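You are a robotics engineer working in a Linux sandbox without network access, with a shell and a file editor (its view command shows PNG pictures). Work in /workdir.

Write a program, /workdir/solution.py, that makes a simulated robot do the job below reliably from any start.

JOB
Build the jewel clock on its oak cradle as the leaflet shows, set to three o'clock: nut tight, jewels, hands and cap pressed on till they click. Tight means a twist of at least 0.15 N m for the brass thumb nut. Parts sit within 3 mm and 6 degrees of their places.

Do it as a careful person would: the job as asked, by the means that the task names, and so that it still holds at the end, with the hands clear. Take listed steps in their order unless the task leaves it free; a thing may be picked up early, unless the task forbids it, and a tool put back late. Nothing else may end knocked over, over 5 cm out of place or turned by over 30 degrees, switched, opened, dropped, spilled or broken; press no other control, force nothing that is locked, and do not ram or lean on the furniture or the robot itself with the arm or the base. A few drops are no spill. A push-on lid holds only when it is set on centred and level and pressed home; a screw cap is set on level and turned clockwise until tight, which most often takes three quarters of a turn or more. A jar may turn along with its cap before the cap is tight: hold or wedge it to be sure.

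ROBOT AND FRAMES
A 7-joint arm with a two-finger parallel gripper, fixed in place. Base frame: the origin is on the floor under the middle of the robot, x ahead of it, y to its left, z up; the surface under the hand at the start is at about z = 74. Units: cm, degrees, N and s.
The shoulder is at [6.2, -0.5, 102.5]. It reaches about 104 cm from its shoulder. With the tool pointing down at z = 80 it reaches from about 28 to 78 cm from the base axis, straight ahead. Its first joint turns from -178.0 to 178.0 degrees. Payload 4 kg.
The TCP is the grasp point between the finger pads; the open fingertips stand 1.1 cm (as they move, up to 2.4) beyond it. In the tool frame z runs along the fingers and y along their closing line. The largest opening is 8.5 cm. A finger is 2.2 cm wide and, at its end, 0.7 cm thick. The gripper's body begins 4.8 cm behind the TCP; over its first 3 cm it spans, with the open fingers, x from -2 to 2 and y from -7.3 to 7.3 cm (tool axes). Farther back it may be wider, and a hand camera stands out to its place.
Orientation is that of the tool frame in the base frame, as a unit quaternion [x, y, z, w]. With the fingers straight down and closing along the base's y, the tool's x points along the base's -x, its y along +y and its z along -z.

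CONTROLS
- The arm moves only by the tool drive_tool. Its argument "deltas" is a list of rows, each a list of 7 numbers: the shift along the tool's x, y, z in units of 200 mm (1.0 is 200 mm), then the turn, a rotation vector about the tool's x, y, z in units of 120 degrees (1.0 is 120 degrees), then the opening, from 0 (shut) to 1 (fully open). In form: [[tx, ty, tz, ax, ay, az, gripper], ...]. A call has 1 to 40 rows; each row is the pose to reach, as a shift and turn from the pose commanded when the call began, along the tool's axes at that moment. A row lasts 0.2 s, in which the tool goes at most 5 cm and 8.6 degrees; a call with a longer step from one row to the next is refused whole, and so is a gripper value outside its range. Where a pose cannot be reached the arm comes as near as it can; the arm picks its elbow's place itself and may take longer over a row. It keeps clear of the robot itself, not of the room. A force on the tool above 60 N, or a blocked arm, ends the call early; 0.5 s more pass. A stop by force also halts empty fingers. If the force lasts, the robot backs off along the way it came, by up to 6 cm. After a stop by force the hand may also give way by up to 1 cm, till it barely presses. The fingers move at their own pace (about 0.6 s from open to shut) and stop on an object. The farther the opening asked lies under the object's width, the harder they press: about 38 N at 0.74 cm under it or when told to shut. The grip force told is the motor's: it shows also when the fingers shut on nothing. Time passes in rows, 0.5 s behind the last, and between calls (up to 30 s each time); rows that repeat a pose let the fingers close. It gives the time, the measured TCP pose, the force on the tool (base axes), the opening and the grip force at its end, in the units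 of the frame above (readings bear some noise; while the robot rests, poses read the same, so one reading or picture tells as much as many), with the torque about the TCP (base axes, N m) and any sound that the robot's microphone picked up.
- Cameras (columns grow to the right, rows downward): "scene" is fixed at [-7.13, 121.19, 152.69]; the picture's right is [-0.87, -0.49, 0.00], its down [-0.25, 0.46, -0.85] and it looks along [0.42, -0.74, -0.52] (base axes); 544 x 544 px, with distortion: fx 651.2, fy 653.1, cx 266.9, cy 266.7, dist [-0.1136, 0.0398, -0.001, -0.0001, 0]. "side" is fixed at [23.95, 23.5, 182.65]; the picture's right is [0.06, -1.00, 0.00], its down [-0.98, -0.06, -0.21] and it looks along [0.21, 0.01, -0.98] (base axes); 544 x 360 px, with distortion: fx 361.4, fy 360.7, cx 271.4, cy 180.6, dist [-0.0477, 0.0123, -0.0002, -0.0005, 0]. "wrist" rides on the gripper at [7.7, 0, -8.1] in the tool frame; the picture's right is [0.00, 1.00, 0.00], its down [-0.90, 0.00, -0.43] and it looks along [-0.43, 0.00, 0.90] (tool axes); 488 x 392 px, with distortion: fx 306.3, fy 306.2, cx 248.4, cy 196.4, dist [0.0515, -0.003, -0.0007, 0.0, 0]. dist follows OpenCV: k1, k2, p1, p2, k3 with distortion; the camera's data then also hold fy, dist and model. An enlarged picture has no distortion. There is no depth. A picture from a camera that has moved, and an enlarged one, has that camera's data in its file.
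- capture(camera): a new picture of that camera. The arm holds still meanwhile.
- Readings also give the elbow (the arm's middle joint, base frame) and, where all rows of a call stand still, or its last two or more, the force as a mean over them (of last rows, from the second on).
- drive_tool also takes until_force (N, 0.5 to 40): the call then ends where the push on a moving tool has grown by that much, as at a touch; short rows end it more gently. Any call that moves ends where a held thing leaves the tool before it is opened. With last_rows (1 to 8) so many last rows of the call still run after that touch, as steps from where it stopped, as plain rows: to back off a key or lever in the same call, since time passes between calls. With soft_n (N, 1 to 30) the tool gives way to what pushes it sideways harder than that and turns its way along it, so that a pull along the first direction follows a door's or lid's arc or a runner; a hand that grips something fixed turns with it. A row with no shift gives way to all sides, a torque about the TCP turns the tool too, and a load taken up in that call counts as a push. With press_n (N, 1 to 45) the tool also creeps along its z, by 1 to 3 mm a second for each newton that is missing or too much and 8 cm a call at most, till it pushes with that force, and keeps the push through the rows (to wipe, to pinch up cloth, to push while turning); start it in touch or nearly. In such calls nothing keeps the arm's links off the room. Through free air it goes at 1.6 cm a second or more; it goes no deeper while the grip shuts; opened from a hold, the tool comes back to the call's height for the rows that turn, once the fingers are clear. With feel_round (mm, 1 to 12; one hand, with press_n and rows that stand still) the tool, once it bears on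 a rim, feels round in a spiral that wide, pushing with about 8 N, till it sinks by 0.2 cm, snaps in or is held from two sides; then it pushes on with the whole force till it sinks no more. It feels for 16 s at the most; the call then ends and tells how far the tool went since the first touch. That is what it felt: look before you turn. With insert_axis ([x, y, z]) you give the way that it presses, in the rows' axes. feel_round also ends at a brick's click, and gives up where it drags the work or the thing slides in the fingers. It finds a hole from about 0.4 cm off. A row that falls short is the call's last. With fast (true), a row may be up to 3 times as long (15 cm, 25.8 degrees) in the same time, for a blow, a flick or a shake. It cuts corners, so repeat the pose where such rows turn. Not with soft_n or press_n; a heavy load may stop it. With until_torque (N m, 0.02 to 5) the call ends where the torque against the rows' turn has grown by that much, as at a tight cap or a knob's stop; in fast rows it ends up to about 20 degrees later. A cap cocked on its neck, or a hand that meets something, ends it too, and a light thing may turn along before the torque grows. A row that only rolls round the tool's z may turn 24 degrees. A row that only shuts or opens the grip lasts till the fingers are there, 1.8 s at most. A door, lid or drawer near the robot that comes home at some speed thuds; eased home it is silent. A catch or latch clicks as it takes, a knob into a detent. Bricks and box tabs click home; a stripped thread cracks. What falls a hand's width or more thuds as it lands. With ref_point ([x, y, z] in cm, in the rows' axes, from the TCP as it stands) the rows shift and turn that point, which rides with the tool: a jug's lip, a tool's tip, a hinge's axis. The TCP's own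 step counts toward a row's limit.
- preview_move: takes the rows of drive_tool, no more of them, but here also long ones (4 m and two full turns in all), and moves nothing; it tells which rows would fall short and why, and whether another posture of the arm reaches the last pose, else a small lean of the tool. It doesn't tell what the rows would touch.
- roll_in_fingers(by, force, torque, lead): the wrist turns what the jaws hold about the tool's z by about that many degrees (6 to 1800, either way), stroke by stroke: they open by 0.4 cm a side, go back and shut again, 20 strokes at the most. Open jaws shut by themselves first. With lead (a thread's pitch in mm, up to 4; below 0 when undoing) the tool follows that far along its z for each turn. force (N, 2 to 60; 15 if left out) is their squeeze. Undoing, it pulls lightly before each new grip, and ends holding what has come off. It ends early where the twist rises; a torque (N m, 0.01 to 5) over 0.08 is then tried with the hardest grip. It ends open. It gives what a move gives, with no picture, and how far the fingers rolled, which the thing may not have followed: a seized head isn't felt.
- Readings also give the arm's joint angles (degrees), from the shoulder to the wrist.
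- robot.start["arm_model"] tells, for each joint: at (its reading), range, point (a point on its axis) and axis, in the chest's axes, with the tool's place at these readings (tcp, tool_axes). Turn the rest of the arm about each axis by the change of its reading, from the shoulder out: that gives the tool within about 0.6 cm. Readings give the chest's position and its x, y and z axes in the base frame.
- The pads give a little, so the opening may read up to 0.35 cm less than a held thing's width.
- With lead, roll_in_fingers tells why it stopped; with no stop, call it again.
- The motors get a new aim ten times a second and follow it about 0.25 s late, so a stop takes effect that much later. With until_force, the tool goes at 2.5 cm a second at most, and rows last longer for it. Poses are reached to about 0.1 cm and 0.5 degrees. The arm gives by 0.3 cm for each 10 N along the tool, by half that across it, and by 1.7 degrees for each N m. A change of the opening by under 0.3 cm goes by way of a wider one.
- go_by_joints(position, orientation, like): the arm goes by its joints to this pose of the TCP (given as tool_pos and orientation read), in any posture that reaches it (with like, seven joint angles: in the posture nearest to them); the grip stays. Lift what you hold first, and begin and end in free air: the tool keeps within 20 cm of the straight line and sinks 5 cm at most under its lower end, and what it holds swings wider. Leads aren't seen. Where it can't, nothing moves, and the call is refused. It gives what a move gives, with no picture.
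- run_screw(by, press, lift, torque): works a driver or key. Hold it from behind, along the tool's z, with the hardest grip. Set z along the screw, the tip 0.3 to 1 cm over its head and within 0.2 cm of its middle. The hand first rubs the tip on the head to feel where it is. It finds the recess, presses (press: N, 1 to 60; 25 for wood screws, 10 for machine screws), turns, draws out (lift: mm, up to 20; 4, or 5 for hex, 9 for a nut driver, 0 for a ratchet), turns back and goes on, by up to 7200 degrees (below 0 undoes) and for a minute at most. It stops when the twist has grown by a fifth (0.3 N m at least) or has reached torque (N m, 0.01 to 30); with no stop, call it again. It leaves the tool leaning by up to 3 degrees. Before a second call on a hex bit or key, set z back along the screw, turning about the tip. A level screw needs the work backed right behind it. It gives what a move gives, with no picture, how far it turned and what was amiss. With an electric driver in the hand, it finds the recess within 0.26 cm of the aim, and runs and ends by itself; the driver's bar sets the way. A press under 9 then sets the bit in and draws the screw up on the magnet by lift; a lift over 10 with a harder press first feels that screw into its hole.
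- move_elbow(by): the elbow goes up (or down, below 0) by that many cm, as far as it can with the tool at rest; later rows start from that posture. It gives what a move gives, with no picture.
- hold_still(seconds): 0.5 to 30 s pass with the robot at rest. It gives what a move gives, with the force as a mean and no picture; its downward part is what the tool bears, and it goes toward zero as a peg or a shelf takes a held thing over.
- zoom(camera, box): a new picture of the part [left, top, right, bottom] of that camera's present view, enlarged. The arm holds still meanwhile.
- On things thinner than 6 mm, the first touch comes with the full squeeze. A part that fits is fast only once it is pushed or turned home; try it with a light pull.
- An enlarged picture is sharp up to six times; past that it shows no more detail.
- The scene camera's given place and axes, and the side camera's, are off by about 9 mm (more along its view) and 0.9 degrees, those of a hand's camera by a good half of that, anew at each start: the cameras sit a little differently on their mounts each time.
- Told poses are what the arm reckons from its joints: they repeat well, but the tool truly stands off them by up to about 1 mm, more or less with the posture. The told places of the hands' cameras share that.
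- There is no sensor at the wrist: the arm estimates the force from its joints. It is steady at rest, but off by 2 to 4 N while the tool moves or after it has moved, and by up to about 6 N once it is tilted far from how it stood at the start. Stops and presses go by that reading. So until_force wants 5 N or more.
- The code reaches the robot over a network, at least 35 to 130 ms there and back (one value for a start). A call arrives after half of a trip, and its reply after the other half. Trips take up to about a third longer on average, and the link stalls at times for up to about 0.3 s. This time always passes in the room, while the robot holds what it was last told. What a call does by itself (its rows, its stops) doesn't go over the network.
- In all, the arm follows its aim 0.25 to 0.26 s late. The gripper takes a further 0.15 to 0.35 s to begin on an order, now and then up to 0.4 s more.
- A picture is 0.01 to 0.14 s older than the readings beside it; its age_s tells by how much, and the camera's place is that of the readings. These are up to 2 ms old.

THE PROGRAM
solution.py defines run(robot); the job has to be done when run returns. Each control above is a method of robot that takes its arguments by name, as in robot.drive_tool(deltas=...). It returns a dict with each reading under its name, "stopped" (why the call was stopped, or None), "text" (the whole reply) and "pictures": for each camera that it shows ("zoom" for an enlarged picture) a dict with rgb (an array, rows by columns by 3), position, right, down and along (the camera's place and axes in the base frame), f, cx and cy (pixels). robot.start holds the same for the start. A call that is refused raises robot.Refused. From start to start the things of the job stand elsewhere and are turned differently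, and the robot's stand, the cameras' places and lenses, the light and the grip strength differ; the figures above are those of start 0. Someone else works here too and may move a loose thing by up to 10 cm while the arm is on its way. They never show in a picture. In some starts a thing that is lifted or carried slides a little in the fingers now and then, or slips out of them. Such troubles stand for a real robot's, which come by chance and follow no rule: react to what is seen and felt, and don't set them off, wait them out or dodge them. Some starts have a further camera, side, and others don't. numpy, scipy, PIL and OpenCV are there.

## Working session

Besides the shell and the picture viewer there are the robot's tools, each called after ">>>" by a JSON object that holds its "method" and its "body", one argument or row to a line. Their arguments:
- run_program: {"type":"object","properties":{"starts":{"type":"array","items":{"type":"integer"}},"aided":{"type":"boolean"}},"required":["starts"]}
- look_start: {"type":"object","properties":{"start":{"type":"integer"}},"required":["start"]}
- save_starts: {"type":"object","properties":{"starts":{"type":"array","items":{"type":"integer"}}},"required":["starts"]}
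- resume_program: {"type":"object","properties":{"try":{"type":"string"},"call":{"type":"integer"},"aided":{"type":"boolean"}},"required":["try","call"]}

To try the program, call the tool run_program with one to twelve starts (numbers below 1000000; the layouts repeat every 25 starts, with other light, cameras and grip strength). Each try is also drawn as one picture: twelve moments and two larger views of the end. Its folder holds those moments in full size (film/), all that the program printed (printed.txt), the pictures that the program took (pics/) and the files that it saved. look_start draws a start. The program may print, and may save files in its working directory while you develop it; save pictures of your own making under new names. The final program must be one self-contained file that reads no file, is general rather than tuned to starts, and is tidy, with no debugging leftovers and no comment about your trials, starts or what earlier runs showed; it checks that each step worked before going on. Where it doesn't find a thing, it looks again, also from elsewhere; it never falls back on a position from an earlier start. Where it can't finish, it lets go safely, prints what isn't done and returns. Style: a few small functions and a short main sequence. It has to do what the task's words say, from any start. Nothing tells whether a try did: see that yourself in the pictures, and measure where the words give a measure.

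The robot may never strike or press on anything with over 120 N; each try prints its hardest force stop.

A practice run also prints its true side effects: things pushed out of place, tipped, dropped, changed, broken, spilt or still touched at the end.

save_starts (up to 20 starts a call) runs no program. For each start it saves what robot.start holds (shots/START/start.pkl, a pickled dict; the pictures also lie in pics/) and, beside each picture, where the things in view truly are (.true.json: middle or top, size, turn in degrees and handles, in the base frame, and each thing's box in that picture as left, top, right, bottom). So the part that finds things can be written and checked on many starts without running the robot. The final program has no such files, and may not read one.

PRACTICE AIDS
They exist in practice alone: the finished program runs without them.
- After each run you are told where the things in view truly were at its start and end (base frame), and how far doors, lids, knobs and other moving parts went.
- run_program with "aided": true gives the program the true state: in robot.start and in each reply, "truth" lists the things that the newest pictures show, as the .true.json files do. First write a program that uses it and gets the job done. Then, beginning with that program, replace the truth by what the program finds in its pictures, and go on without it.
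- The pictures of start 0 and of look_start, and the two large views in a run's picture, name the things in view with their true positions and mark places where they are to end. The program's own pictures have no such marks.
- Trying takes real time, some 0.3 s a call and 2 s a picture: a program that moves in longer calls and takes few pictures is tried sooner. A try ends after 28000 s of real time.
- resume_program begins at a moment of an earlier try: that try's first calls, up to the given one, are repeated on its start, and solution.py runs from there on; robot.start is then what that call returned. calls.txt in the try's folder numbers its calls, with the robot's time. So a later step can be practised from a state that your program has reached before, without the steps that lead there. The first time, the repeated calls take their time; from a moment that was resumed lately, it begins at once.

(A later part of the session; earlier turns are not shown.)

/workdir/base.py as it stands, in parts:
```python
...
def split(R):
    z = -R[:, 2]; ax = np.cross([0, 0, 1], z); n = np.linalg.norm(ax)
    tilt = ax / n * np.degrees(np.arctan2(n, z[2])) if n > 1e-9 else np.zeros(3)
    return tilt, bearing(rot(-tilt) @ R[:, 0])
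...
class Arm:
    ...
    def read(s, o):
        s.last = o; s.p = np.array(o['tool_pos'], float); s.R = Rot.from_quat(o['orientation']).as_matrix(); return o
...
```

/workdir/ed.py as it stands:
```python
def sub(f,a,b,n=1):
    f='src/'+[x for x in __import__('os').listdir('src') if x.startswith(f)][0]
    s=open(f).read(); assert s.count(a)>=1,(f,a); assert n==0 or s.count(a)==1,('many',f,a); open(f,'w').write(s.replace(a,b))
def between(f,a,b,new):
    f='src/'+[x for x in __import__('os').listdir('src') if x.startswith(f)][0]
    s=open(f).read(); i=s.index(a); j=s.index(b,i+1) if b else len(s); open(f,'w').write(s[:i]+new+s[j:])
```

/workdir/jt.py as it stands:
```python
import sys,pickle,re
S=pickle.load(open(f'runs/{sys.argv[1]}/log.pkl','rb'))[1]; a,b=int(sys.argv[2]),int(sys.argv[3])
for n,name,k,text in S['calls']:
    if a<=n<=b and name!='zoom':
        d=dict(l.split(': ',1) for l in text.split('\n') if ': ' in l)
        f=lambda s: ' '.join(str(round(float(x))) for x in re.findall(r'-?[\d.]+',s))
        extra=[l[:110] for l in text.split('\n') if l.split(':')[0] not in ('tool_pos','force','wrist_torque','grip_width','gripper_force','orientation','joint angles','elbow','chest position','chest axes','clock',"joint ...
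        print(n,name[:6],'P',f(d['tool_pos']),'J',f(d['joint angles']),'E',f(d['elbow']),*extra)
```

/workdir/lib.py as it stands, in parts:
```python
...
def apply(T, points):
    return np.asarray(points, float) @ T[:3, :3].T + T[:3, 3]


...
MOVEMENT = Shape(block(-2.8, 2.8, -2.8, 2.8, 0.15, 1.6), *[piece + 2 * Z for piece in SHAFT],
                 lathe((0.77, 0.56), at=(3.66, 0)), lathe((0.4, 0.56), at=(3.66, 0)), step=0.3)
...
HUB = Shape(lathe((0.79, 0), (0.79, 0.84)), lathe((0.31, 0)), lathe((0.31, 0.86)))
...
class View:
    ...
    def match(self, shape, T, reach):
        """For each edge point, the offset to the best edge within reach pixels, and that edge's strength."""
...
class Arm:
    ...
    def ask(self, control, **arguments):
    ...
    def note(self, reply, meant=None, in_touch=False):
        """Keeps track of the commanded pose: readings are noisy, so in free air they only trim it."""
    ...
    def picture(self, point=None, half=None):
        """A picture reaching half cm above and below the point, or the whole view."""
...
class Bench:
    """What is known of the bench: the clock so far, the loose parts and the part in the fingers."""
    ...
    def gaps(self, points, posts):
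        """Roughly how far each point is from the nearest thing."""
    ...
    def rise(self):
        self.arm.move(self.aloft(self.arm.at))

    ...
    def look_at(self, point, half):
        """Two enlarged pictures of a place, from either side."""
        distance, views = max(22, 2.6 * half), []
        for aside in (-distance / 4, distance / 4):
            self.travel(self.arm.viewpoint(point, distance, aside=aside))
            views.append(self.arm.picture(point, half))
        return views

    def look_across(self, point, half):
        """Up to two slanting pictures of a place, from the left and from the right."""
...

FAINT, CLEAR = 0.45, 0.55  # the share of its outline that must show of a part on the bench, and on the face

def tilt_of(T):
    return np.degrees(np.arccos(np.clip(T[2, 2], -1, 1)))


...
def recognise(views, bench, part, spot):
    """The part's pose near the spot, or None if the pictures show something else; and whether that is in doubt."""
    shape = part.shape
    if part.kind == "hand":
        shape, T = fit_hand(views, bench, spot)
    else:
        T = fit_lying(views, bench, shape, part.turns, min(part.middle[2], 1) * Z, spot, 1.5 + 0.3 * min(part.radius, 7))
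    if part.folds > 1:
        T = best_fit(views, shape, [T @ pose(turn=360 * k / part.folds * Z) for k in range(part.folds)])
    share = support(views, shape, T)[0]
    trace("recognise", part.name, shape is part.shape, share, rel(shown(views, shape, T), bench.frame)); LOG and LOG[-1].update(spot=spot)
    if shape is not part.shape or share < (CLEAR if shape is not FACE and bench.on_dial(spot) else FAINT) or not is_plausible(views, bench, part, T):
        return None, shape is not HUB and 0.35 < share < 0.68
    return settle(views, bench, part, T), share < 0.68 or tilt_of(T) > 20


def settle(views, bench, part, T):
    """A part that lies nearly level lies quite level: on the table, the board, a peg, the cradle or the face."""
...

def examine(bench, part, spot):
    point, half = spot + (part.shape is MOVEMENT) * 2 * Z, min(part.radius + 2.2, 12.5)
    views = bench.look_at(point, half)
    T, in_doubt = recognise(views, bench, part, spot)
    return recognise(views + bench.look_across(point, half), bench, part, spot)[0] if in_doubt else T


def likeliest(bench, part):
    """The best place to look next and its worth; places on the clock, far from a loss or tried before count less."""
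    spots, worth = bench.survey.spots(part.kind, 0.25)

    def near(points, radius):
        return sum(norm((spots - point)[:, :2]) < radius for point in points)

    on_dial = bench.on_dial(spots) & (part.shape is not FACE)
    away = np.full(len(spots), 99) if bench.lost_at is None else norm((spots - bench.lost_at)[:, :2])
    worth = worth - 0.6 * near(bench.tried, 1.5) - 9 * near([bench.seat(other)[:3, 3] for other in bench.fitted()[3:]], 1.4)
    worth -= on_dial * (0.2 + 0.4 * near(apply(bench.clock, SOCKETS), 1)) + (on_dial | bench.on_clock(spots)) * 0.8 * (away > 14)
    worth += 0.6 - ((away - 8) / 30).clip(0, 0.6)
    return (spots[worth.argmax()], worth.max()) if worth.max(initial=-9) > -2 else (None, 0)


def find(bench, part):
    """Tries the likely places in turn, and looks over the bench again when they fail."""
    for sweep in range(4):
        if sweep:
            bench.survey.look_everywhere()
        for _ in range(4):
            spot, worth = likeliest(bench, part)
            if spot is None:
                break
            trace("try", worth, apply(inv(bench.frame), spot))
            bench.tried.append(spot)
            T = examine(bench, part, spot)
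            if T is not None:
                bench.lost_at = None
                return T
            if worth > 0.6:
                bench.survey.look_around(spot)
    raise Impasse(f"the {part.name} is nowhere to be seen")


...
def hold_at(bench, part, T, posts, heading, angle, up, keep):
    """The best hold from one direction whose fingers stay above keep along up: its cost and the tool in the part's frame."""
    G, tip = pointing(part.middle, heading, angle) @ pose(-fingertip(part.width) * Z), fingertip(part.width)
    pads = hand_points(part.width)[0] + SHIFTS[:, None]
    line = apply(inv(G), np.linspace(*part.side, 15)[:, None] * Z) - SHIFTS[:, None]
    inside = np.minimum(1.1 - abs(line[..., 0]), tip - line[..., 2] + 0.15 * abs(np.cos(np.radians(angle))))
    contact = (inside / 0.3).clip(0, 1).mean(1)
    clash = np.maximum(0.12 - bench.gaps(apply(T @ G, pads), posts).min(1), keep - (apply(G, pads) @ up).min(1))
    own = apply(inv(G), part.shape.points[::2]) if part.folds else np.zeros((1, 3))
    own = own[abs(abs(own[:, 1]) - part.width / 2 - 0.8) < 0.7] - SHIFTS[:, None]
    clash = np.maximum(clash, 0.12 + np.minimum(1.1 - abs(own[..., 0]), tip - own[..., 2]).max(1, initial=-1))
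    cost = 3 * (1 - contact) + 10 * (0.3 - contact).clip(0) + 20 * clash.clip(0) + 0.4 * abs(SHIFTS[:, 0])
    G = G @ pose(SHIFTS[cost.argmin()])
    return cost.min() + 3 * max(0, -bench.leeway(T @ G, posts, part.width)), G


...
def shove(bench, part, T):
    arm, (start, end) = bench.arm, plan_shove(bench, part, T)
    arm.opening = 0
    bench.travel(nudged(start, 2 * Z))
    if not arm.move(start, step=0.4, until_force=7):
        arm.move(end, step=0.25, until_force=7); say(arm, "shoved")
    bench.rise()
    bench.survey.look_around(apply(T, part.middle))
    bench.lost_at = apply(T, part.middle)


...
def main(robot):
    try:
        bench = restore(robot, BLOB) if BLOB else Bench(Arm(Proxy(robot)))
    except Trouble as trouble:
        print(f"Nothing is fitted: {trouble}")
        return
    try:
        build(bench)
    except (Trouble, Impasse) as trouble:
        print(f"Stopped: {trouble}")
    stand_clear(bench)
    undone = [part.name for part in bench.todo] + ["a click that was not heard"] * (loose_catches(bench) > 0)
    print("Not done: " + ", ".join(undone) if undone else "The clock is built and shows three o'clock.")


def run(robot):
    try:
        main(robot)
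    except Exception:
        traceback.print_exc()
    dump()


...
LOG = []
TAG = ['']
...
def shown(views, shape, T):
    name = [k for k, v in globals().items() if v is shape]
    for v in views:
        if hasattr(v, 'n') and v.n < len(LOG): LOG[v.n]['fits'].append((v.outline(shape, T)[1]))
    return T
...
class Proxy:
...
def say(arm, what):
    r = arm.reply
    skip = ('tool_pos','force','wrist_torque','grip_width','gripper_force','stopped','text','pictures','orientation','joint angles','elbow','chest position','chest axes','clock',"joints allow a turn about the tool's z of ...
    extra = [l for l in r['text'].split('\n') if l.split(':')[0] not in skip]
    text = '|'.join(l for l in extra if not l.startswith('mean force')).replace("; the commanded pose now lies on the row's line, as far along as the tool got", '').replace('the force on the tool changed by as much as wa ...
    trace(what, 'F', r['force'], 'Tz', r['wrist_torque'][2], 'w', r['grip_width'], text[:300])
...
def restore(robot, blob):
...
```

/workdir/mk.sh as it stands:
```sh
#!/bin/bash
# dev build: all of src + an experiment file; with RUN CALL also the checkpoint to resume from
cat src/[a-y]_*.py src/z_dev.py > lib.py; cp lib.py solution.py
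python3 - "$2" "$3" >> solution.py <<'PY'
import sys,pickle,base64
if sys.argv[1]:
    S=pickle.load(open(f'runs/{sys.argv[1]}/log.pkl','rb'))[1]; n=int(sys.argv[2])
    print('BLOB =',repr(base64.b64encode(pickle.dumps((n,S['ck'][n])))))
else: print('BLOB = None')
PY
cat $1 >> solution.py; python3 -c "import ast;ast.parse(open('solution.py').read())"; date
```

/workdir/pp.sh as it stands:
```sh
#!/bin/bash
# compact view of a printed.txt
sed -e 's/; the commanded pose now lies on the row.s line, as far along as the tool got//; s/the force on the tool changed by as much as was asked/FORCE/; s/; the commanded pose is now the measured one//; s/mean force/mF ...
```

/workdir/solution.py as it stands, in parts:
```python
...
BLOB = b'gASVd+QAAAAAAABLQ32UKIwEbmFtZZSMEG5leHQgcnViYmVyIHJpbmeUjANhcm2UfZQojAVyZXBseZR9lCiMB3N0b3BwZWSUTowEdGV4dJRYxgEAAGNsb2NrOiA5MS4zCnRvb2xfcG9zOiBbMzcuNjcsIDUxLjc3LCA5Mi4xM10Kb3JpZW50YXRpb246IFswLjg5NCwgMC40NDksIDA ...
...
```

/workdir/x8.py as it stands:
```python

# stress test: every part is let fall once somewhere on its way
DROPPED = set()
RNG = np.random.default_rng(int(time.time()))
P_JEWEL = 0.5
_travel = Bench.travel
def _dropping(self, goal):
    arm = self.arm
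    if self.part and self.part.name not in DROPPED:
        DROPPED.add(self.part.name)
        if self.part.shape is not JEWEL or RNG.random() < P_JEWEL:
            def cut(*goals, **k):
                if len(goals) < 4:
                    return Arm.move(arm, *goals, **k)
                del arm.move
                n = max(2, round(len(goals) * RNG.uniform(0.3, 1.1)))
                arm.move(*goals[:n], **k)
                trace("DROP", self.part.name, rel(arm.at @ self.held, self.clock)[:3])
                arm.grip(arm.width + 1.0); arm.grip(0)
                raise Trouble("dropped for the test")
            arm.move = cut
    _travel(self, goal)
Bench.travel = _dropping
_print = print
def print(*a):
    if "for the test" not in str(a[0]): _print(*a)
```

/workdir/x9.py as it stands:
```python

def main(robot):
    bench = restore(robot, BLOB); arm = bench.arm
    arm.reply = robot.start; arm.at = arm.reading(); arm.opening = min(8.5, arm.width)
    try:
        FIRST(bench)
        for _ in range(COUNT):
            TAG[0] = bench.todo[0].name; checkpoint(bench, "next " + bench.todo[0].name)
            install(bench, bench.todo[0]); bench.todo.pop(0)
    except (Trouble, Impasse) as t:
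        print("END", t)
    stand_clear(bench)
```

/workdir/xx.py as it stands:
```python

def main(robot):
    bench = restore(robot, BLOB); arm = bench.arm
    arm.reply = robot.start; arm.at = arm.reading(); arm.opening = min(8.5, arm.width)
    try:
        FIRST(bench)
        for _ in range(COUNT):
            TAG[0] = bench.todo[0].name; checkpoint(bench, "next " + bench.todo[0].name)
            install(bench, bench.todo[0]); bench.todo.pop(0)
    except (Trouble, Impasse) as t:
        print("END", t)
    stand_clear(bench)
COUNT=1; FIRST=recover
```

```bash
cd /workdir && cat > e3.py <<'E'
from ed import *
sub('h_','''    """The part's pose near the spot, or None if the pictures show something else; and whether that is in doubt."""''','''    """The part's pose near the spot, or None if the pictures show something else; and how much of its outline shows."""''')
sub('h_','''        return None, shape is not HUB and 0.35 < share < 0.68
    return settle(views, bench, part, T), share < 0.68 or tilt_of(T) > 20
''','''        return None, share * (shape is not HUB)
    return settle(views, bench, part, T), share
''')
between('h_','def examine','def likeliest','''def examine(bench, part, spot):
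    """The part's pose at this spot, or None; what is in doubt or tipped over is also looked at from the sides."""
    point, half = spot + (part.shape is MOVEMENT) * 2 * Z, min(part.radius + 2.2, 12.5)
    views = bench.look_at(point, half)
    T, share = recognise(views, bench, part, spot)
    if 0.35 < share < SURE or T is not None and tilt_of(T) > 20:
        T, share = recognise(views + bench.look_across(point, half), bench, part, spot)
    if T is None or share < SURE:
        bench.tried.append(spot)
    return T


''')
sub('h_','''            bench.tried.append(spot)
            T = examine''','''            T = examine''')
sub('h_','''FAINT, CLEAR = 0.45, 0.55  # the share of its outline that must show of a part on the bench, and on the face''','''FAINT, CLEAR, SURE = 0.45, 0.55, 0.68  # how much of a part's outline must show: on the bench, on the face, and to leave no doubt''')
sub('i_','''    clash = np.maximum(0.12 - bench.gaps(apply(T @ G, pads), posts).min(1), keep''','''    margin = 0.12 if part.keep > 0 else 0  # for a thin part the fingertips go right down
    clash = np.maximum(margin - bench.gaps(apply(T @ G, pads), posts).min(1), keep''')
sub('i_','''    bench.lost_at = apply(T, part.middle)''','''    bench.lost_at, bench.tried = apply(T, part.middle), []''')
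E
python3 e3.py; ./mk.sh xx.py 022_start5 67
```

```text
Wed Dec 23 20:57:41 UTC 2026
```

>>> {"method": "resume_program", "body": {
  "try": "022_start5",
  "call": 80
}}

```text
start 5: the program ran to its end; ended at 162 s after 37 calls; force stops 0; side effects: none; picture: runs/026_start5/film.png
truly, at the start (base frame, cm): black clock movement middle [24.3, 53.3, 78.5], turned -45.0 degrees; red rubber ring middle [17.0, 58.0, 76.1], turned -45.0 degrees; cream clock face middle [25.0, 74.4, 75.7], turned 40.0 degrees; silver washer middle [12.7, 62.2, 76.1], turned -45.0 degrees; brass thumb nut middle [40.1, 66.7, 75.3], turned -83.0 degrees; red jewel middle [57.1, 31.0, 75.7], turned 20.0 degrees; orange jewel middle [34.0, 36.0, 75.7], turned -102.0 degrees; yellow jewel middle [75.3, 38.3, 75.7], turned 94.0 degrees; green jewel middle [53.4, 13.3, 75.0], turned -43.0 degrees; blue jewel middle [68.0, 26.2, 75.7], turned 61.0 degrees; purple jewel middle [50.2, 16.3, 74.8], turned 23.0 degrees; red jewel middle [67.5, 45.3, 75.7], turned 109.0 degrees; orange jewel middle [62.1, 9.0, 75.0], turned -131.0 degrees; yellow jewel middle [42.2, 24.3, 74.8], turned 53.0 degrees; green jewel middle [63.0, 13.2, 75.7], turned -69.0 degrees; blue jewel middle [50.9, 25.7, 75.7], turned -12.0 degrees
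truly, at the end (base frame, cm): black clock movement middle [43.0, 49.4, 79.1], turned -45.0 degrees; red rubber ring middle [42.4, 48.8, 77.3], turned -51.0 degrees; cream clock face middle [25.0, 74.4, 75.7], turned 40.0 degrees; silver washer middle [12.7, 62.2, 76.1], turned -45.0 degrees; brass thumb nut middle [40.1, 66.7, 75.3], turned -83.0 degrees; red jewel middle [57.1, 31.0, 75.7], turned 20.0 degrees; orange jewel middle [34.0, 36.0, 75.7], turned -102.0 degrees; yellow jewel middle [75.3, 38.3, 75.7], turned 94.0 degrees; green jewel middle [53.4, 13.3, 75.0], turned -43.0 degrees; blue jewel middle [68.0, 26.2, 75.7], turned 61.0 degrees; purple jewel middle [50.2, 16.3, 74.8], turned 23.0 degrees; red jewel middle [67.5, 45.3, 75.7], turned 109.0 degrees; orange jewel middle [62.1, 9.0, 75.0], turned -131.0 degrees; yellow jewel middle [42.2, 24.3, 74.8], turned 53.0 degrees; green jewel middle [63.0, 13.2, 75.7], turned -69.0 degrees; blue jewel middle [50.9, 25.7, 75.7], turned -12.0 degrees
```

```bash
cd /workdir && (cat x9.py; cat <<'E'
COUNT=2
def FIRST(b):
    b.rise(); b.arm.note(b.arm.ask("move_elbow", by=20))
E
) > xx.py; ./mk.sh xx.py 022_start0 384
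```

```text
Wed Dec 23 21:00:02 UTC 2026
```

>>> {"method": "resume_program", "body": {
  "try": "022_start0",
  "call": 384
}}

```text
start 0: the program ran to its end; ended at 684 s after 42 calls; force stops 0; side effects: none; picture: runs/027_start0/film.png
truly, at the start (base frame, cm): black clock movement middle [47.7, 58.7, 78.5], turned -95.0 degrees; red rubber ring middle [43.0, 44.0, 76.1], turned -90.0 degrees; cream clock face middle [62.9, 42.0, 75.7], turned 9.0 degrees; silver washer middle [43.0, 50.0, 76.1], turned -90.0 degrees; brass thumb nut middle [37.1, 55.9, 74.4], turned -55.0 degrees; red jewel middle [63.4, -15.9, 75.7], turned -130.0 degrees; orange jewel middle [47.7, -8.4, 75.7], turned -103.0 degrees; yellow jewel middle [37.0, 27.2, 74.8], turned -175.0 degrees; green jewel middle [69.9, -13.3, 75.7], turned -29.0 degrees; blue jewel middle [59.5, -15.9, 75.7], turned 106.0 degrees; purple jewel middle [41.3, 28.2, 75.7], turned -153.0 degrees; red jewel middle [55.0, -17.2, 75.7], turned 173.0 degrees; orange jewel middle [48.3, 0.4, 75.7], turned -13.0 degrees; yellow jewel middle [35.7, 16.4, 74.8], turned 34.0 degrees; green jewel middle [35.5, 22.2, 74.8], turned -125.0 degrees; blue jewel middle [35.8, -1.5, 74.8], turned 3.0 degrees
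truly, at the end (base frame, cm): black clock movement middle [55.4, 19.5, 79.2], turned -90.0 degrees; red rubber ring middle [54.6, 19.5, 77.3], turned -114.0 degrees; cream clock face middle [55.4, 19.6, 78.3], turned -89.0 degrees; silver washer middle [54.5, 19.5, 79.3], turned -128.0 degrees; brass thumb nut middle [54.5, 19.5, 79.9], turned -109.0 degrees; red jewel middle [61.6, 19.6, 78.9], turned -104.0 degrees; orange jewel middle [47.7, -8.4, 75.7], turned -103.0 degrees; yellow jewel middle [37.0, 27.2, 74.8], turned -175.0 degrees; green jewel middle [54.6, 12.5, 78.9], turned 1.0 degrees; blue jewel middle [59.5, -15.9, 75.7], turned 106.0 degrees; purple jewel middle [41.3, 28.2, 75.7], turned -153.0 degrees; red jewel middle [55.0, -17.2, 75.7], turned 173.0 degrees; orange jewel middle [60.7, 16.1, 78.9], turned 31.0 degrees; yellow jewel middle [58.1, 13.4, 78.9], turned 18.0 degrees; green jewel middle [35.5, 22.2, 74.8], turned -125.0 degrees; blue jewel middle [35.8, -1.5, 74.8], turned 3.0 degrees
```

```bash
cd /workdir && ./pp.sh 027_start0 'hub|colour' 170 | head -30;  python3 jt.py 027_start0 384 396 | cut -c1-250
```

```text
[386] == next yellow jewel at 2 615.8 J3 15.6
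[386] try 2.5 [1.67 -20. -1.9]
[390] UNWIND [-10.2, 40.8, -64.5, 73.2, -144.0, -87.0, 159.0]
[391] unwound [27.6, 26.6, 9.7, 70.4, -4.4, 83.5, 3.6]
[393] recognise yellow jewel at 2 True 0.81 [1.8 -19.89 -2.62 0.06 0.15 -0.4]
[393] hold 1.34 0.0 [np.float64(359.13543693057204), 0] -0.0 0.35
[395] above 0.72 [0.02 0.01 0 0 0 0] [0.04 0 0 -0.05 0.01 0.13]
[398] grip 2.0 38.2
[402] in hand 0.7 [-0.01 -0.04 -0.07 0.16 -0.43 0] 2.0
[402] mark 0.72 [0 -0.02 0 0 0 0]
[404] in F [-2.6, 0.3, 5.8] Tz 0.11 w 2.0 heard: snap
[404] gap 0.05 [-0.02 -0.06]
[406] let go F [0.6, 0.7, 1.1] Tz 0.07 w 2.75 
[407] == next green jewel at 3 657.4 J3 10.9
[407] try 1.17 [15.83 -33. -1.9]
[411] recognise green jewel at 3 True 0.84 [15.4 -32.81 -2.56 -0.02 0.07 0.62]
[411] hold 1.34 0.02 [np.float64(344.9633137199563), 0] 0.0 -3.31
[413] above 0.76 [-0.01 0 0. 0 0 0] [-0.01 0.01 0.01 0.02 0.03 -0.09]
[416] grip 2.0 37.6
[420] in hand 0.72 [-0.04 -0.05 -0.01 -0.01 -0.3 0] 2.0
[420] mark 0.77 [0 -0.01 0 0. 0 0.02]
[422] in F [1.1, 0.8, 0.2] Tz 0.09 w 2.0 heard: snap|stopped in row 7: FORCE
[422] gap 0.01 [0 -0.04]
[423] let go F [0.6, 0.5, -0.5] Tz 0.11 w 2.75 
385 drive_ P 55 1 83 J 70 63 60 128 -18 -7 -60 E 20 35 121
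386 move_e P 55 1 83 J 41 46 16 126 -76 -42 6 E 30 20 131 out of reach, approached as far as the arm can: row 1
387 drive_ P 56 -6 88 J -34 44 -47 88 -145 -63 158 E 30 -17 133
389 drive_ P 56 -6 88 J -34 44 -47 88 -145 -63 159 E 30 -17 133
390 drive_ P 52 19 102 J -10 41 -64 73 -144 -87 159 E 33 -6 135
391 go_by_ P 52 19 105 J 28 27 10 70 -4 84 4 E 23 8 140
392 drive_ P 56 5 88 J 15 35 16 90 -11 56 3 E 30 6 137
394 drive_ P 56 0 83 J 8 40 14 92 -12 49 10 E 33 3 135
396 drive_ P 56 0 80 J 8 43 13 94 -13 45 11 E 34 3 133
```

```bash
cd /workdir
cat > fin.py <<'E'
"""Builds final.py from src without the development hooks."""
import ast, glob, re
src = ''.join(open(f).read() for f in sorted(glob.glob('src/[a-y]_*.py')))
def dev(node):
    text = ast.unparse(node)
    return bool(re.match(r'(trace|say|checkpoint)\(|TAG\[0\] =|LOG and |note = ', text))
lines = src.split('\n')
off = [0]
for l in lines: off.append(off[-1] + len(l) + 1)
span = lambda n: (off[n.lineno - 1] + n.col_offset, off[n.end_lineno - 1] + n.end_col_offset)
cuts = []
for n in ast.walk(ast.parse(src)):
    if isinstance(n, (ast.Expr, ast.Assign)) and dev(n): cuts.append((*span(n), '\0'))
    if isinstance(n, ast.Call) and getattr(n.func, 'id', '') == 'shown':
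        a, b = span(n); c, d = span(n.args[2]); cuts += [(a, c, ''), (d, b, '')]
for a, b, new in sorted(cuts, reverse=True): src = src[:a] + new + src[b:]
src = re.sub(r'; \0', '', src)
src = re.sub(r'\n *\0(?=\n)', '', src)
assert '\0' not in src, [l for l in src.split('\n') if '\0' in l]
src = src[:src.index('\n\ndef run(robot)')].replace('def main(robot)', 'def run(robot)')
src = src.replace('restore(robot, BLOB) if BLOB else Bench(Arm(Proxy(robot)))', 'Bench(Arm(robot))')
src = open('head.txt').read() + src
open('final.py', 'w').write(src)
ast.parse(src); print(len(src.split('\n')), 'lines; longest', max(map(len, src.split('\n'))))
for w in ('trace', 'say(', 'shown(', 'LOG', 'TAG', 'BLOB', 'open(', 'pickle'): assert w not in src, w
E
cat > head.txt <<'E'
"""Builds the jewel clock on its cradle and sets it to three o'clock.

The hand's camera is calibrated on the cradle's pocket and a survey maps where the parts lie. Then, in the
leaflet's order, each part is found by fitting its outline to close pictures, turned upright if need be,
measured again in the fingers, set on its seat by feel, and checked by its click or in a picture.
"""
E
python3 fin.py; python3 -m pyflakes final.py 2>&1 | head
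sed -i 's/^P_JEWEL = 0.5/P_DROP = lambda part: 0.25 if part.shape is JEWEL else 1 if part.clicks else 0.4/; s/if self.part.shape is not JEWEL or RNG.random() < P_JEWEL:/if RNG.random() < P_DROP(self.part):/' x8.py; ./mk.sh x8.py
```

```text
python3.13: No module named pyflakes
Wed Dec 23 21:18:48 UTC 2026Traceback (most recent call last):
  File "/workdir/fin.py", line 19, in <module>
    assert '\0' not in src, [l for l in src.split('\n') if '\0' in l]
           ^^^^^^^^^^^^^^^
AssertionError: ['    \x00ot part.shape or share < (CLEAR if shape is not FACE and bench.on_dial(spot) else FAINT) or not is_plausible(views, bench, part, T):']
```

>>> {"method": "run_program", "body": {
  "starts": [37,27,31,34]
}}

```text
start 37: the program ran to its end; ended at 113 s after 72 calls; force stops 8, the hardest at 66 N; side effects: clock movement is still touched; picture: runs/028_start37/film.png
truly, at the start (base frame, cm): black clock movement middle [30.7, 40.4, 78.5], turned -125.0 degrees; red rubber ring middle [20.5, 54.4, 76.1], turned -45.0 degrees; cream clock face middle [34.9, 68.7, 75.7], turned -51.0 degrees; silver washer middle [16.3, 58.7, 76.1], turned -45.0 degrees; brass thumb nut middle [24.2, 56.1, 75.3], turned 69.0 degrees; red jewel middle [73.2, 17.7, 75.7], turned 50.0 degrees; orange jewel middle [60.1, 20.1, 75.7], turned -62.0 degrees; yellow jewel middle [68.1, 50.0, 74.8], turned 87.0 degrees; green jewel middle [62.7, 23.8, 75.7], turned -29.0 degrees; blue jewel middle [80.5, 29.3, 75.7], turned 146.0 degrees; purple jewel middle [28.2, 47.9, 75.7], turned 77.0 degrees; red jewel middle [35.6, 34.6, 75.7], turned -20.0 degrees; orange jewel middle [59.1, 13.7, 75.7], turned 80.0 degrees; yellow jewel middle [69.9, 25.1, 75.7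], turned -90.0 degrees; green jewel middle [56.3, 23.2, 75.7], turned -66.0 degrees; blue jewel middle [67.3, 41.9, 75.7], turned -66.0 degrees
truly, at the end (base frame, cm): black clock movement middle [50.9, 26.3, 78.5], turned -137.0 degrees; red rubber ring middle [20.5, 54.4, 76.1], turned -45.0 degrees; cream clock face middle [34.9, 68.7, 75.7], turned -51.0 degrees; silver washer middle [16.3, 58.7, 76.1], turned -45.0 degrees; brass thumb nut middle [24.2, 56.1, 75.3], turned 69.0 degrees; red jewel middle [73.2, 17.7, 75.7], turned 50.0 degrees; orange jewel middle [60.1, 20.1, 75.7], turned -62.0 degrees; yellow jewel middle [68.1, 50.0, 74.8], turned 87.0 degrees; green jewel middle [62.7, 23.8, 75.7], turned -29.0 degrees; blue jewel middle [80.5, 29.3, 75.7], turned 146.0 degrees; purple jewel middle [28.2, 47.9, 75.7], turned 77.0 degrees; red jewel middle [35.6, 34.6, 75.7], turned -20.0 degrees; orange jewel middle [59.1, 13.7, 75.7], turned 80.0 degrees; yellow jewel middle [69.9, 25.1, 75.7], turned -90.0 degrees; green jewel middle [56.3, 23.2, 75.7], turned -66.0 degrees; blue jewel middle [67.3, 41.9, 75.7], turned -66.0 degrees
movement: the arm did not get there
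movement: the arm was stopped (stopped in row 6: the force on the tool passed its limit at 64 N (the readings are from after the stop); the commanded pose is now the measured one)
movement: the arm did not get there
movement: the arm was stopped (stopped in row 6: the force on the tool passed its limit at 64 N (the readings are from after the stop); the commanded pose is now the measured one)
movement: the arm did not get there
movement: the arm was stopped (stopped in row 6: the force on the tool passed its limit at 64 N (the readings are from after the stop); the commanded pose is now the measured one)
movement: the arm did not get there
movement: the arm was stopped (stopped in row 6: the force on the tool passed its limit at 65 N (the readings are from after the stop); the commanded pose is now the measured one)
movement: the arm did not get there
movement: the arm was stopped (stopped in row 6: the force on the tool passed its limit at 64 N (the readings are from after the stop); the commanded pose is now the measured one)
movement: the arm did not get there
movement: the arm was stopped (stopped in row 6: the force on the tool passed its limit at 64 N (the readings are from after the stop); the commanded pose is now the measured one)
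movement: the arm did not get there
movement: the arm was stopped (stopped in row 6: the force on the tool passed its limit at 65 N (the readings are from after the stop); the commanded pose is now the measured one)
movement: the arm did not get there
Stopped: the movement could not be fitted
Could not stand clear: the arm was stopped (stopped in row 6: the force on the tool passed its limit at 66 N (the readings are from after the stop); the commanded pose is now the measured one)
Not done: movement, rubber ring, face, washer, nut, red jewel at 12, orange jewel at 1, yellow jewel at 2, green jewel at 3, blue jewel at 4, purple jewel at 5, red jewel at 6, orange jewel at 7, yellow jewel at 8, green jewel at 9, blue jewel at 10, purple jewel at 11, hour hand, minute hand, cap

start 27: the program ran to its end; ended at 465 s after 287 calls; force stops 0; side effects: none; picture: runs/028_start27/film.png
truly, at the start (base frame, cm): black clock movement middle [39.6, 26.5, 78.2], turned -151.0 degrees; red rubber ring middle [27.6, 47.4, 76.1], turned -45.0 degrees; cream clock face middle [38.1, 58.2, 75.7], turned 133.0 degrees; silver washer middle [23.3, 51.6, 76.1], turned -45.0 degrees; brass thumb nut middle [30.5, 39.2, 75.3], turned -56.0 degrees; red jewel middle [51.9, 21.8, 75.7], turned -38.0 degrees; orange jewel middle [61.3, 3.4, 74.8], turned -110.0 degrees; yellow jewel middle [58.2, 20.6, 75.7], turned -56.0 degrees; green jewel middle [75.3, 23.4, 75.7], turned 17.0 degrees; blue jewel middle [74.8, 9.9, 75.7], turned -35.0 degrees; purple jewel middle [85.3, 23.3, 75.7], turned -79.0 degrees; red jewel middle [49.1, 50.5, 75.7], turned 45.0 degrees; orange jewel middle [48.1, 24.0, 75.7], turned 38.0 degrees; yellow jewel middle [55.1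, 9.3, 74.8], turned -74.0 degrees; green jewel middle [64.2, 0.5, 74.8], turned 141.0 degrees; blue jewel middle [67.9, 22.9, 75.7], turned -33.0 degrees
truly, at the end (base frame, cm): black clock movement middle [54.5, 38.4, 80.2], turned -47.0 degrees; red rubber ring middle [27.6, 47.4, 76.1], turned -45.0 degrees; cream clock face middle [38.1, 58.2, 75.7], turned 133.0 degrees; silver washer middle [23.3, 51.6, 76.1], turned -45.0 degrees; brass thumb nut middle [30.5, 39.2, 75.3], turned -56.0 degrees; red jewel middle [51.9, 21.8, 75.7], turned -38.0 degrees; orange jewel middle [61.3, 3.4, 74.8], turned -110.0 degrees; yellow jewel middle [58.2, 20.6, 75.7], turned -56.0 degrees; green jewel middle [75.3, 23.4, 75.7], turned 17.0 degrees; blue jewel middle [74.8, 9.9, 75.7], turned -35.0 degrees; purple jewel middle [85.3, 23.3, 75.7], turned -79.0 degrees; red jewel middle [49.1, 50.5, 75.7], turned 45.0 degrees; orange jewel middle [48.1, 24.0, 75.7], turned 38.0 degrees; yellow jewel middle [55.1, 9.3, 74.8], turned -74.0 degrees; green jewel middle [64.2, 0.5, 74.8], turned 141.0 degrees; blue jewel middle [67.9, 22.9, 75.7], turned -33.0 degrees
Stopped: the movement is nowhere to be seen
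Not done: movement, rubber ring, face, washer, nut, red jewel at 12, orange jewel at 1, yellow jewel at 2, green jewel at 3, blue jewel at 4, purple jewel at 5, red jewel at 6, orange jewel at 7, yellow jewel at 8, green jewel at 9, blue jewel at 10, purple jewel at 11, hour hand, minute hand, cap

start 31: the program ran to its end; ended at 1713 s after 1063 calls; force stops 0; side effects: none; picture: runs/028_start31/film.png
truly, at the start (base frame, cm): black clock movement middle [37.6, 21.6, 78.4], turned -83.0 degrees; red rubber ring middle [43.0, 54.0, 76.1], turned -90.0 degrees; cream clock face middle [61.5, 60.2, 75.7], turned -101.0 degrees; silver washer middle [43.0, 60.0, 76.1], turned -90.0 degrees; brass thumb nut middle [36.9, 53.6, 74.4], turned 0.0 degrees; red jewel middle [34.9, 11.0, 74.8], turned -138.0 degrees; orange jewel middle [56.4, 8.3, 75.7], turned -95.0 degrees; yellow jewel middle [61.7, -14.3, 74.8], turned 101.0 degrees; green jewel middle [65.6, -7.6, 75.7], turned 147.0 degrees; blue jewel middle [52.6, 17.3, 75.7], turned -51.0 degrees; purple jewel middle [35.9, 3.4, 74.8], turned -21.0 degrees; red jewel middle [41.7, 32.5, 75.7], turned -81.0 degrees; orange jewel middle [70.1, 21.0, 75.7], turned -147.0 degrees; yellow jewel middle [68.7, 11.7, 75.7], turned 21.0 degrees; green jewel middle [57.3, 42.3, 75.7], turned 138.0 degrees; blue jewel middle [35.9, 32.3, 74.8], turned 150.0 degrees
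truly, at the end (base frame, cm): black clock movement middle [55.2, 29.5, 79.1], turned -90.0 degrees; red rubber ring middle [54.4, 29.5, 77.3], turned -123.0 degrees; cream clock face middle [55.3, 29.6, 78.3], turned -90.0 degrees; silver washer middle [54.4, 29.6, 79.3], turned -120.0 degrees; brass thumb nut middle [54.4, 29.5, 80.1], turned 81.0 degrees; red jewel middle [47.3, 29.7, 78.9], turned -14.0 degrees; orange jewel middle [48.3, 33.2, 78.9], turned 15.0 degrees; yellow jewel middle [57.9, 23.4, 78.9], turned 65.0 degrees; green jewel middle [54.4, 22.5, 78.9], turned 165.0 degrees; blue jewel middle [50.8, 23.5, 78.9], turned -92.0 degrees; purple jewel middle [48.3, 26.1, 78.9], turned -77.0 degrees; red jewel middle [61.5, 29.6, 78.9], turned -117.0 degrees; orange jewel middle [60.6, 26.0, 78.9], turned -150.0 degrees; yellow jewel middle [50.9, 35.8, 78.9], turned 23.0 degrees; green jewel middle [60.3, 39.9, 75.9], turned -25.0 degrees; blue jewel middle [35.9, 32.3, 74.8], turned 150.0 degrees
nut: it is not on its seat
orange jewel at 7: the fingers met something
orange jewel at 7: the fingers met something
green jewel at 9: the fingers cannot get at it
green jewel at 9: the fingers cannot get at it
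green jewel at 9: the fingers cannot get at it
green jewel at 9: the fingers cannot get at it
green jewel at 9: the fingers cannot get at it
green jewel at 9: the fingers cannot get at it
green jewel at 9: the fingers cannot get at it
Stopped: the green jewel at 9 is nowhere to be seen
Not done: green jewel at 9, blue jewel at 10, purple jewel at 11, hour hand, minute hand, cap

start 34: the program ran to its end; ended at 112 s after 73 calls; force stops 8, the hardest at 64 N; side effects: clock movement is still touched; picture: runs/028_start34/film.png
truly, at the start (base frame, cm): black clock movement middle [46.4, 25.6, 78.5], turned -135.0 degrees; red rubber ring middle [17.0, 58.0, 76.1], turned -45.0 degrees; cream clock face middle [25.7, 72.4, 75.7], turned -45.0 degrees; silver washer middle [12.7, 62.2, 76.1], turned -45.0 degrees; brass thumb nut middle [12.0, 67.8, 75.3], turned 145.0 degrees; red jewel middle [39.3, 34.4, 75.7], turned -15.0 degrees; orange jewel middle [52.6, 11.7, 74.8], turned 77.0 degrees; yellow jewel middle [72.6, 24.8, 75.7], turned 41.0 degrees; green jewel middle [61.0, 12.2, 75.7], turned -153.0 degrees; blue jewel middle [59.9, 31.2, 75.7], turned -130.0 degrees; purple jewel middle [29.4, 39.5, 75.7], turned 45.0 degrees; red jewel middle [65.2, 31.3, 75.7], turned 47.0 degrees; orange jewel middle [74.1, 31.1, 75.7], turned 21.0 degrees; yellow jewel middle [69.1, 35.1, 75.7], turned 48.0 degrees; green jewel middle [64.3, 46.7, 75.7], turned -74.0 degrees; blue jewel middle [23.5, 43.4, 74.8], turned -48.0 degrees
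truly, at the end (base frame, cm): black clock movement middle [50.1, 29.8, 78.5], turned -133.0 degrees; red rubber ring middle [17.0, 58.0, 76.1], turned -45.0 degrees; cream clock face middle [25.7, 72.4, 75.7], turned -45.0 degrees; silver washer middle [12.7, 62.2, 76.1], turned -45.0 degrees; brass thumb nut middle [12.0, 67.8, 75.3], turned 145.0 degrees; red jewel middle [39.3, 34.4, 75.7], turned -15.0 degrees; orange jewel middle [52.6, 11.7, 74.8], turned 77.0 degrees; yellow jewel middle [72.6, 24.8, 75.7], turned 41.0 degrees; green jewel middle [61.0, 12.2, 75.7], turned -153.0 degrees; blue jewel middle [59.9, 31.2, 75.7], turned -130.0 degrees; purple jewel middle [29.4, 39.5, 75.7], turned 45.0 degrees; red jewel middle [65.2, 31.3, 75.7], turned 47.0 degrees; orange jewel middle [74.1, 31.1, 75.7], turned 21.0 degrees; yellow jewel middle [69.1, 35.1, 75.7], turned 48.0 degrees; green jewel middle [64.3, 46.7, 75.7], turned -74.0 degrees; blue jewel middle [23.5, 43.4, 74.8], turned -48.0 degrees
movement: the arm did not get there
movement: the arm was stopped (stopped in row 6: the force on the tool passed its limit at 62 N (the readings are from after the stop); the commanded pose is now the measured one)
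movement: the arm did not get there
movement: the arm was stopped (stopped in row 6: the force on the tool passed its limit at 63 N (the readings are from after the stop); the commanded pose is now the measured one)
movement: the arm did not get there
movement: the arm was stopped (stopped in row 6: the force on the tool passed its limit at 63 N (the readings are from after the stop); the commanded pose is now the measured one)
movement: the arm did not get there
movement: the arm was stopped (stopped in row 6: the force on the tool passed its limit at 64 N (the readings are from after the stop); the commanded pose is now the measured one)
movement: the arm did not get there
movement: the arm was stopped (stopped in row 6: the force on the tool passed its limit at 64 N (the readings are from after the stop); the commanded pose is now the measured one)
movement: the arm did not get there
movement: the arm was stopped (stopped in row 6: the force on the tool passed its limit at 64 N (the readings are from after the stop); the commanded pose is now the measured one)
movement: the arm did not get there
movement: the arm was stopped (stopped in row 6: the force on the tool passed its limit at 62 N (the readings are from after the stop); the commanded pose is now the measured one)
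movement: the arm did not get there
Stopped: the movement could not be fitted
Could not stand clear: the arm was stopped (stopped in row 6: the force on the tool passed its limit at 64 N (the readings are from after the stop); the commanded pose is now the measured one)
Not done: movement, rubber ring, face, washer, nut, red jewel at 12, orange jewel at 1, yellow jewel at 2, green jewel at 3, blue jewel at 4, purple jewel at 5, red jewel at 6, orange jewel at 7, yellow jewel at 8, green jewel at 9, blue jewel at 10, purple jewel at 11, hour hand, minute hand, cap
```

```bash
cd /workdir && ./pp.sh 028_start37 'hub|colour' 170 | head -16;  python3 jt.py 028_start37 40 56 | cut -c1-300; ./pp.sh 028_start27 'hub|colour' 170 | head -30
```

```text
[14] calibrated [0 -0.07 -0.43 -0.4 -0.39 -0.4 -0.35 0.03 0.27 0.31] 0.61
[18] calibrated [0 -0.09 -0.38 -0.39 -0.38 -0.41 -0.35 0.03 0.21 0.31] 0.63
[35] == next movement 49.4 J3 3.7
[35] try 0.97 [-15.33 7.67 -1.9]
[39] recognise movement True 0.77 [-14.39 8.21 -2.55 -0.07 0.06 -80.07]
[39] hold 0.1 0.61 [np.float64(440.086171397416), 0] -0.0 -14.58
[41] above 0.75 [0.02 -0.01 0 0 0 0.15] [-0.01 -0.01 0 0.02 0.01 -0.09]
[44] grip 0.76 33.7
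[46] DROP movement [-1.21 0.68 3.18]
[48] TROUBLE movement dropped for the test
[48] spot 0.48 0.0 [-10. -16. 2.33] 0.0
[50] TROUBLE movement the arm did not get there
[50] spot 0.76 0.0 [-10. -16. 2.33] 0.0
[51] TROUBLE movement the arm was stopped (stopped in row 6: the force on the tool passed its limit at 64 N (the readings are from after the stop))
[51] spot 0.76 0.0 [-10. -16. 2.33] 0.0
[53] TROUBLE movement the arm did not get there
40 drive_ P 30 41 85 J 59 35 -1 97 1 48 -15 E 19 20 137
42 drive_ P 30 41 82 J 59 38 -1 99 1 44 -15 E 20 22 136
43 drive_ P 30 41 80 J 59 40 -1 100 1 40 -15 E 21 23 135
44 drive_ P 30 41 80 J 59 40 -1 100 1 40 -15 E 20 23 135
45 drive_ P 30 41 82 J 59 38 -1 99 1 44 -15 E 20 22 136
46 drive_ P 45 45 86 J 40 50 -20 68 17 65 58 E 31 20 130
47 drive_ P 45 45 86 J 40 50 -20 68 17 65 58 E 31 20 130
48 drive_ P 45 45 86 J 40 50 -20 68 17 65 58 E 31 20 130
49 drive_ P 50 27 83 J 32 41 2 89 -1 50 1 E 30 14 134
50 drive_ P 50 27 83 J 32 41 2 89 -1 50 1 E 30 14 134
51 drive_ P 51 27 83 J 32 41 1 89 -1 49 2 E 30 14 134 stops so far: 1, the hardest at 64 N stopped in row 6: the force on the tool passed its limit at 64 N (the readings are from after the stop); the c
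52 drive_ P 50 27 83 J 32 41 1 89 -1 49 1 E 30 14 134 stops so far: 1, the hardest at 64 N
53 drive_ P 50 27 83 J 32 41 1 89 -1 49 1 E 30 14 134 stops so far: 1, the hardest at 64 N
54 drive_ P 51 27 83 J 32 41 1 88 -1 50 1 E 30 14 134 stops so far: 2, the hardest at 64 N stopped in row 6: the force on the tool passed its limit at 64 N (the readings are from after the stop); the c
55 drive_ P 50 27 83 J 32 41 1 89 -1 49 1 E 30 14 134 stops so far: 2, the hardest at 64 N
56 drive_ P 50 27 83 J 32 41 1 89 -1 49 1 E 30 14 134 stops so far: 2, the hardest at 64 N
[14] calibrated [0.07 -0.36 1.18 -0.25 0.41 0.29 0.44 -0.28 -1.26 -0.21] 0.28
[18] calibrated [0.07 -0.37 1.22 -0.24 0.41 0.29 0.44 -0.28 -1.31 -0.21] 0.31
[36] == next movement 51.3 J3 -13.3
[36] try 0.88 [-17.83 2. -1.9]
[40] recognise movement True 0.86 [-16.78 2.04 -2.78 11.92 -9.02 -105.6]
[40] hold 0.1 0.91 [np.float64(105.93653672623898), 0] 12.91 5.44
[42] above 0.84 [0.04 0.02 0 0 -0.01 -0.04] [0.01 -0.01 -0.02 0.17 0.05 -0.12]
[45] grip 0.72 32.8
[47] DROP movement [-2.1 0.26 3.29]
[49] TROUBLE movement dropped for the test
[60] clock 0.8 [-0.01 0.03 0 0. 0 0.03]
[64] seated movement 0.38 [-0.04 0.02 -0.19 0.5 -0.05 0.01]
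[64] try 2.13 [-1.5 0 1.3]
[68] recognise movement True 0.47 [-0.96 0.18 0.27 21.35 19.62 3.47]
[73] recognise movement True 0.37 [-0.9 0.13 0.4 21.35 20.22 3.19]
[78] try 1.51 [-1.5 -0.17 1.3]
[82] recognise movement True 0.43 [-1.18 -0.09 0.17 6.89 26.41 8.34]
[87] recognise movement True 0.35 [-0.82 0.11 0.52 22.09 19.32 2.71]
[92] try 0.91 [-1.5 -0.17 1.3]
[96] recognise movement True 0.44 [-1.23 -0.06 0.07 7.31 26.77 8.44]
[101] recognise movement True 0.37 [-0.91 0.14 0.39 21.73 20.27 3.15]
[106] try 0.73 [4.83 10.17 -1.9]
[110] recognise movement True 0.21 [8.62 11.45 -1.06 69.96 71.17 -69.95]
[132] try 0.82 [2.83 -9.5 -1.9]
[136] recognise movement True 0.23 [-0.05 -10.34 -0.04 -69.15 69.15 69.25]
[141] try 0.62 [20.33 7. -1.9]
[145] recognise movement True 0.47 [22.1 4.9 -1.5 -0.49 -27.51 1.12]
[150] recognise movement True 0.39 [19.36 5.42 -0.75 -126.67 1.36 -126.42]
[155] try 0.62 [-20.33 -14. -1.9]
[159] recognise movement True 0.35 [-20.01 -17.26 -0.13 124.13 -0.02 -129.95]
```

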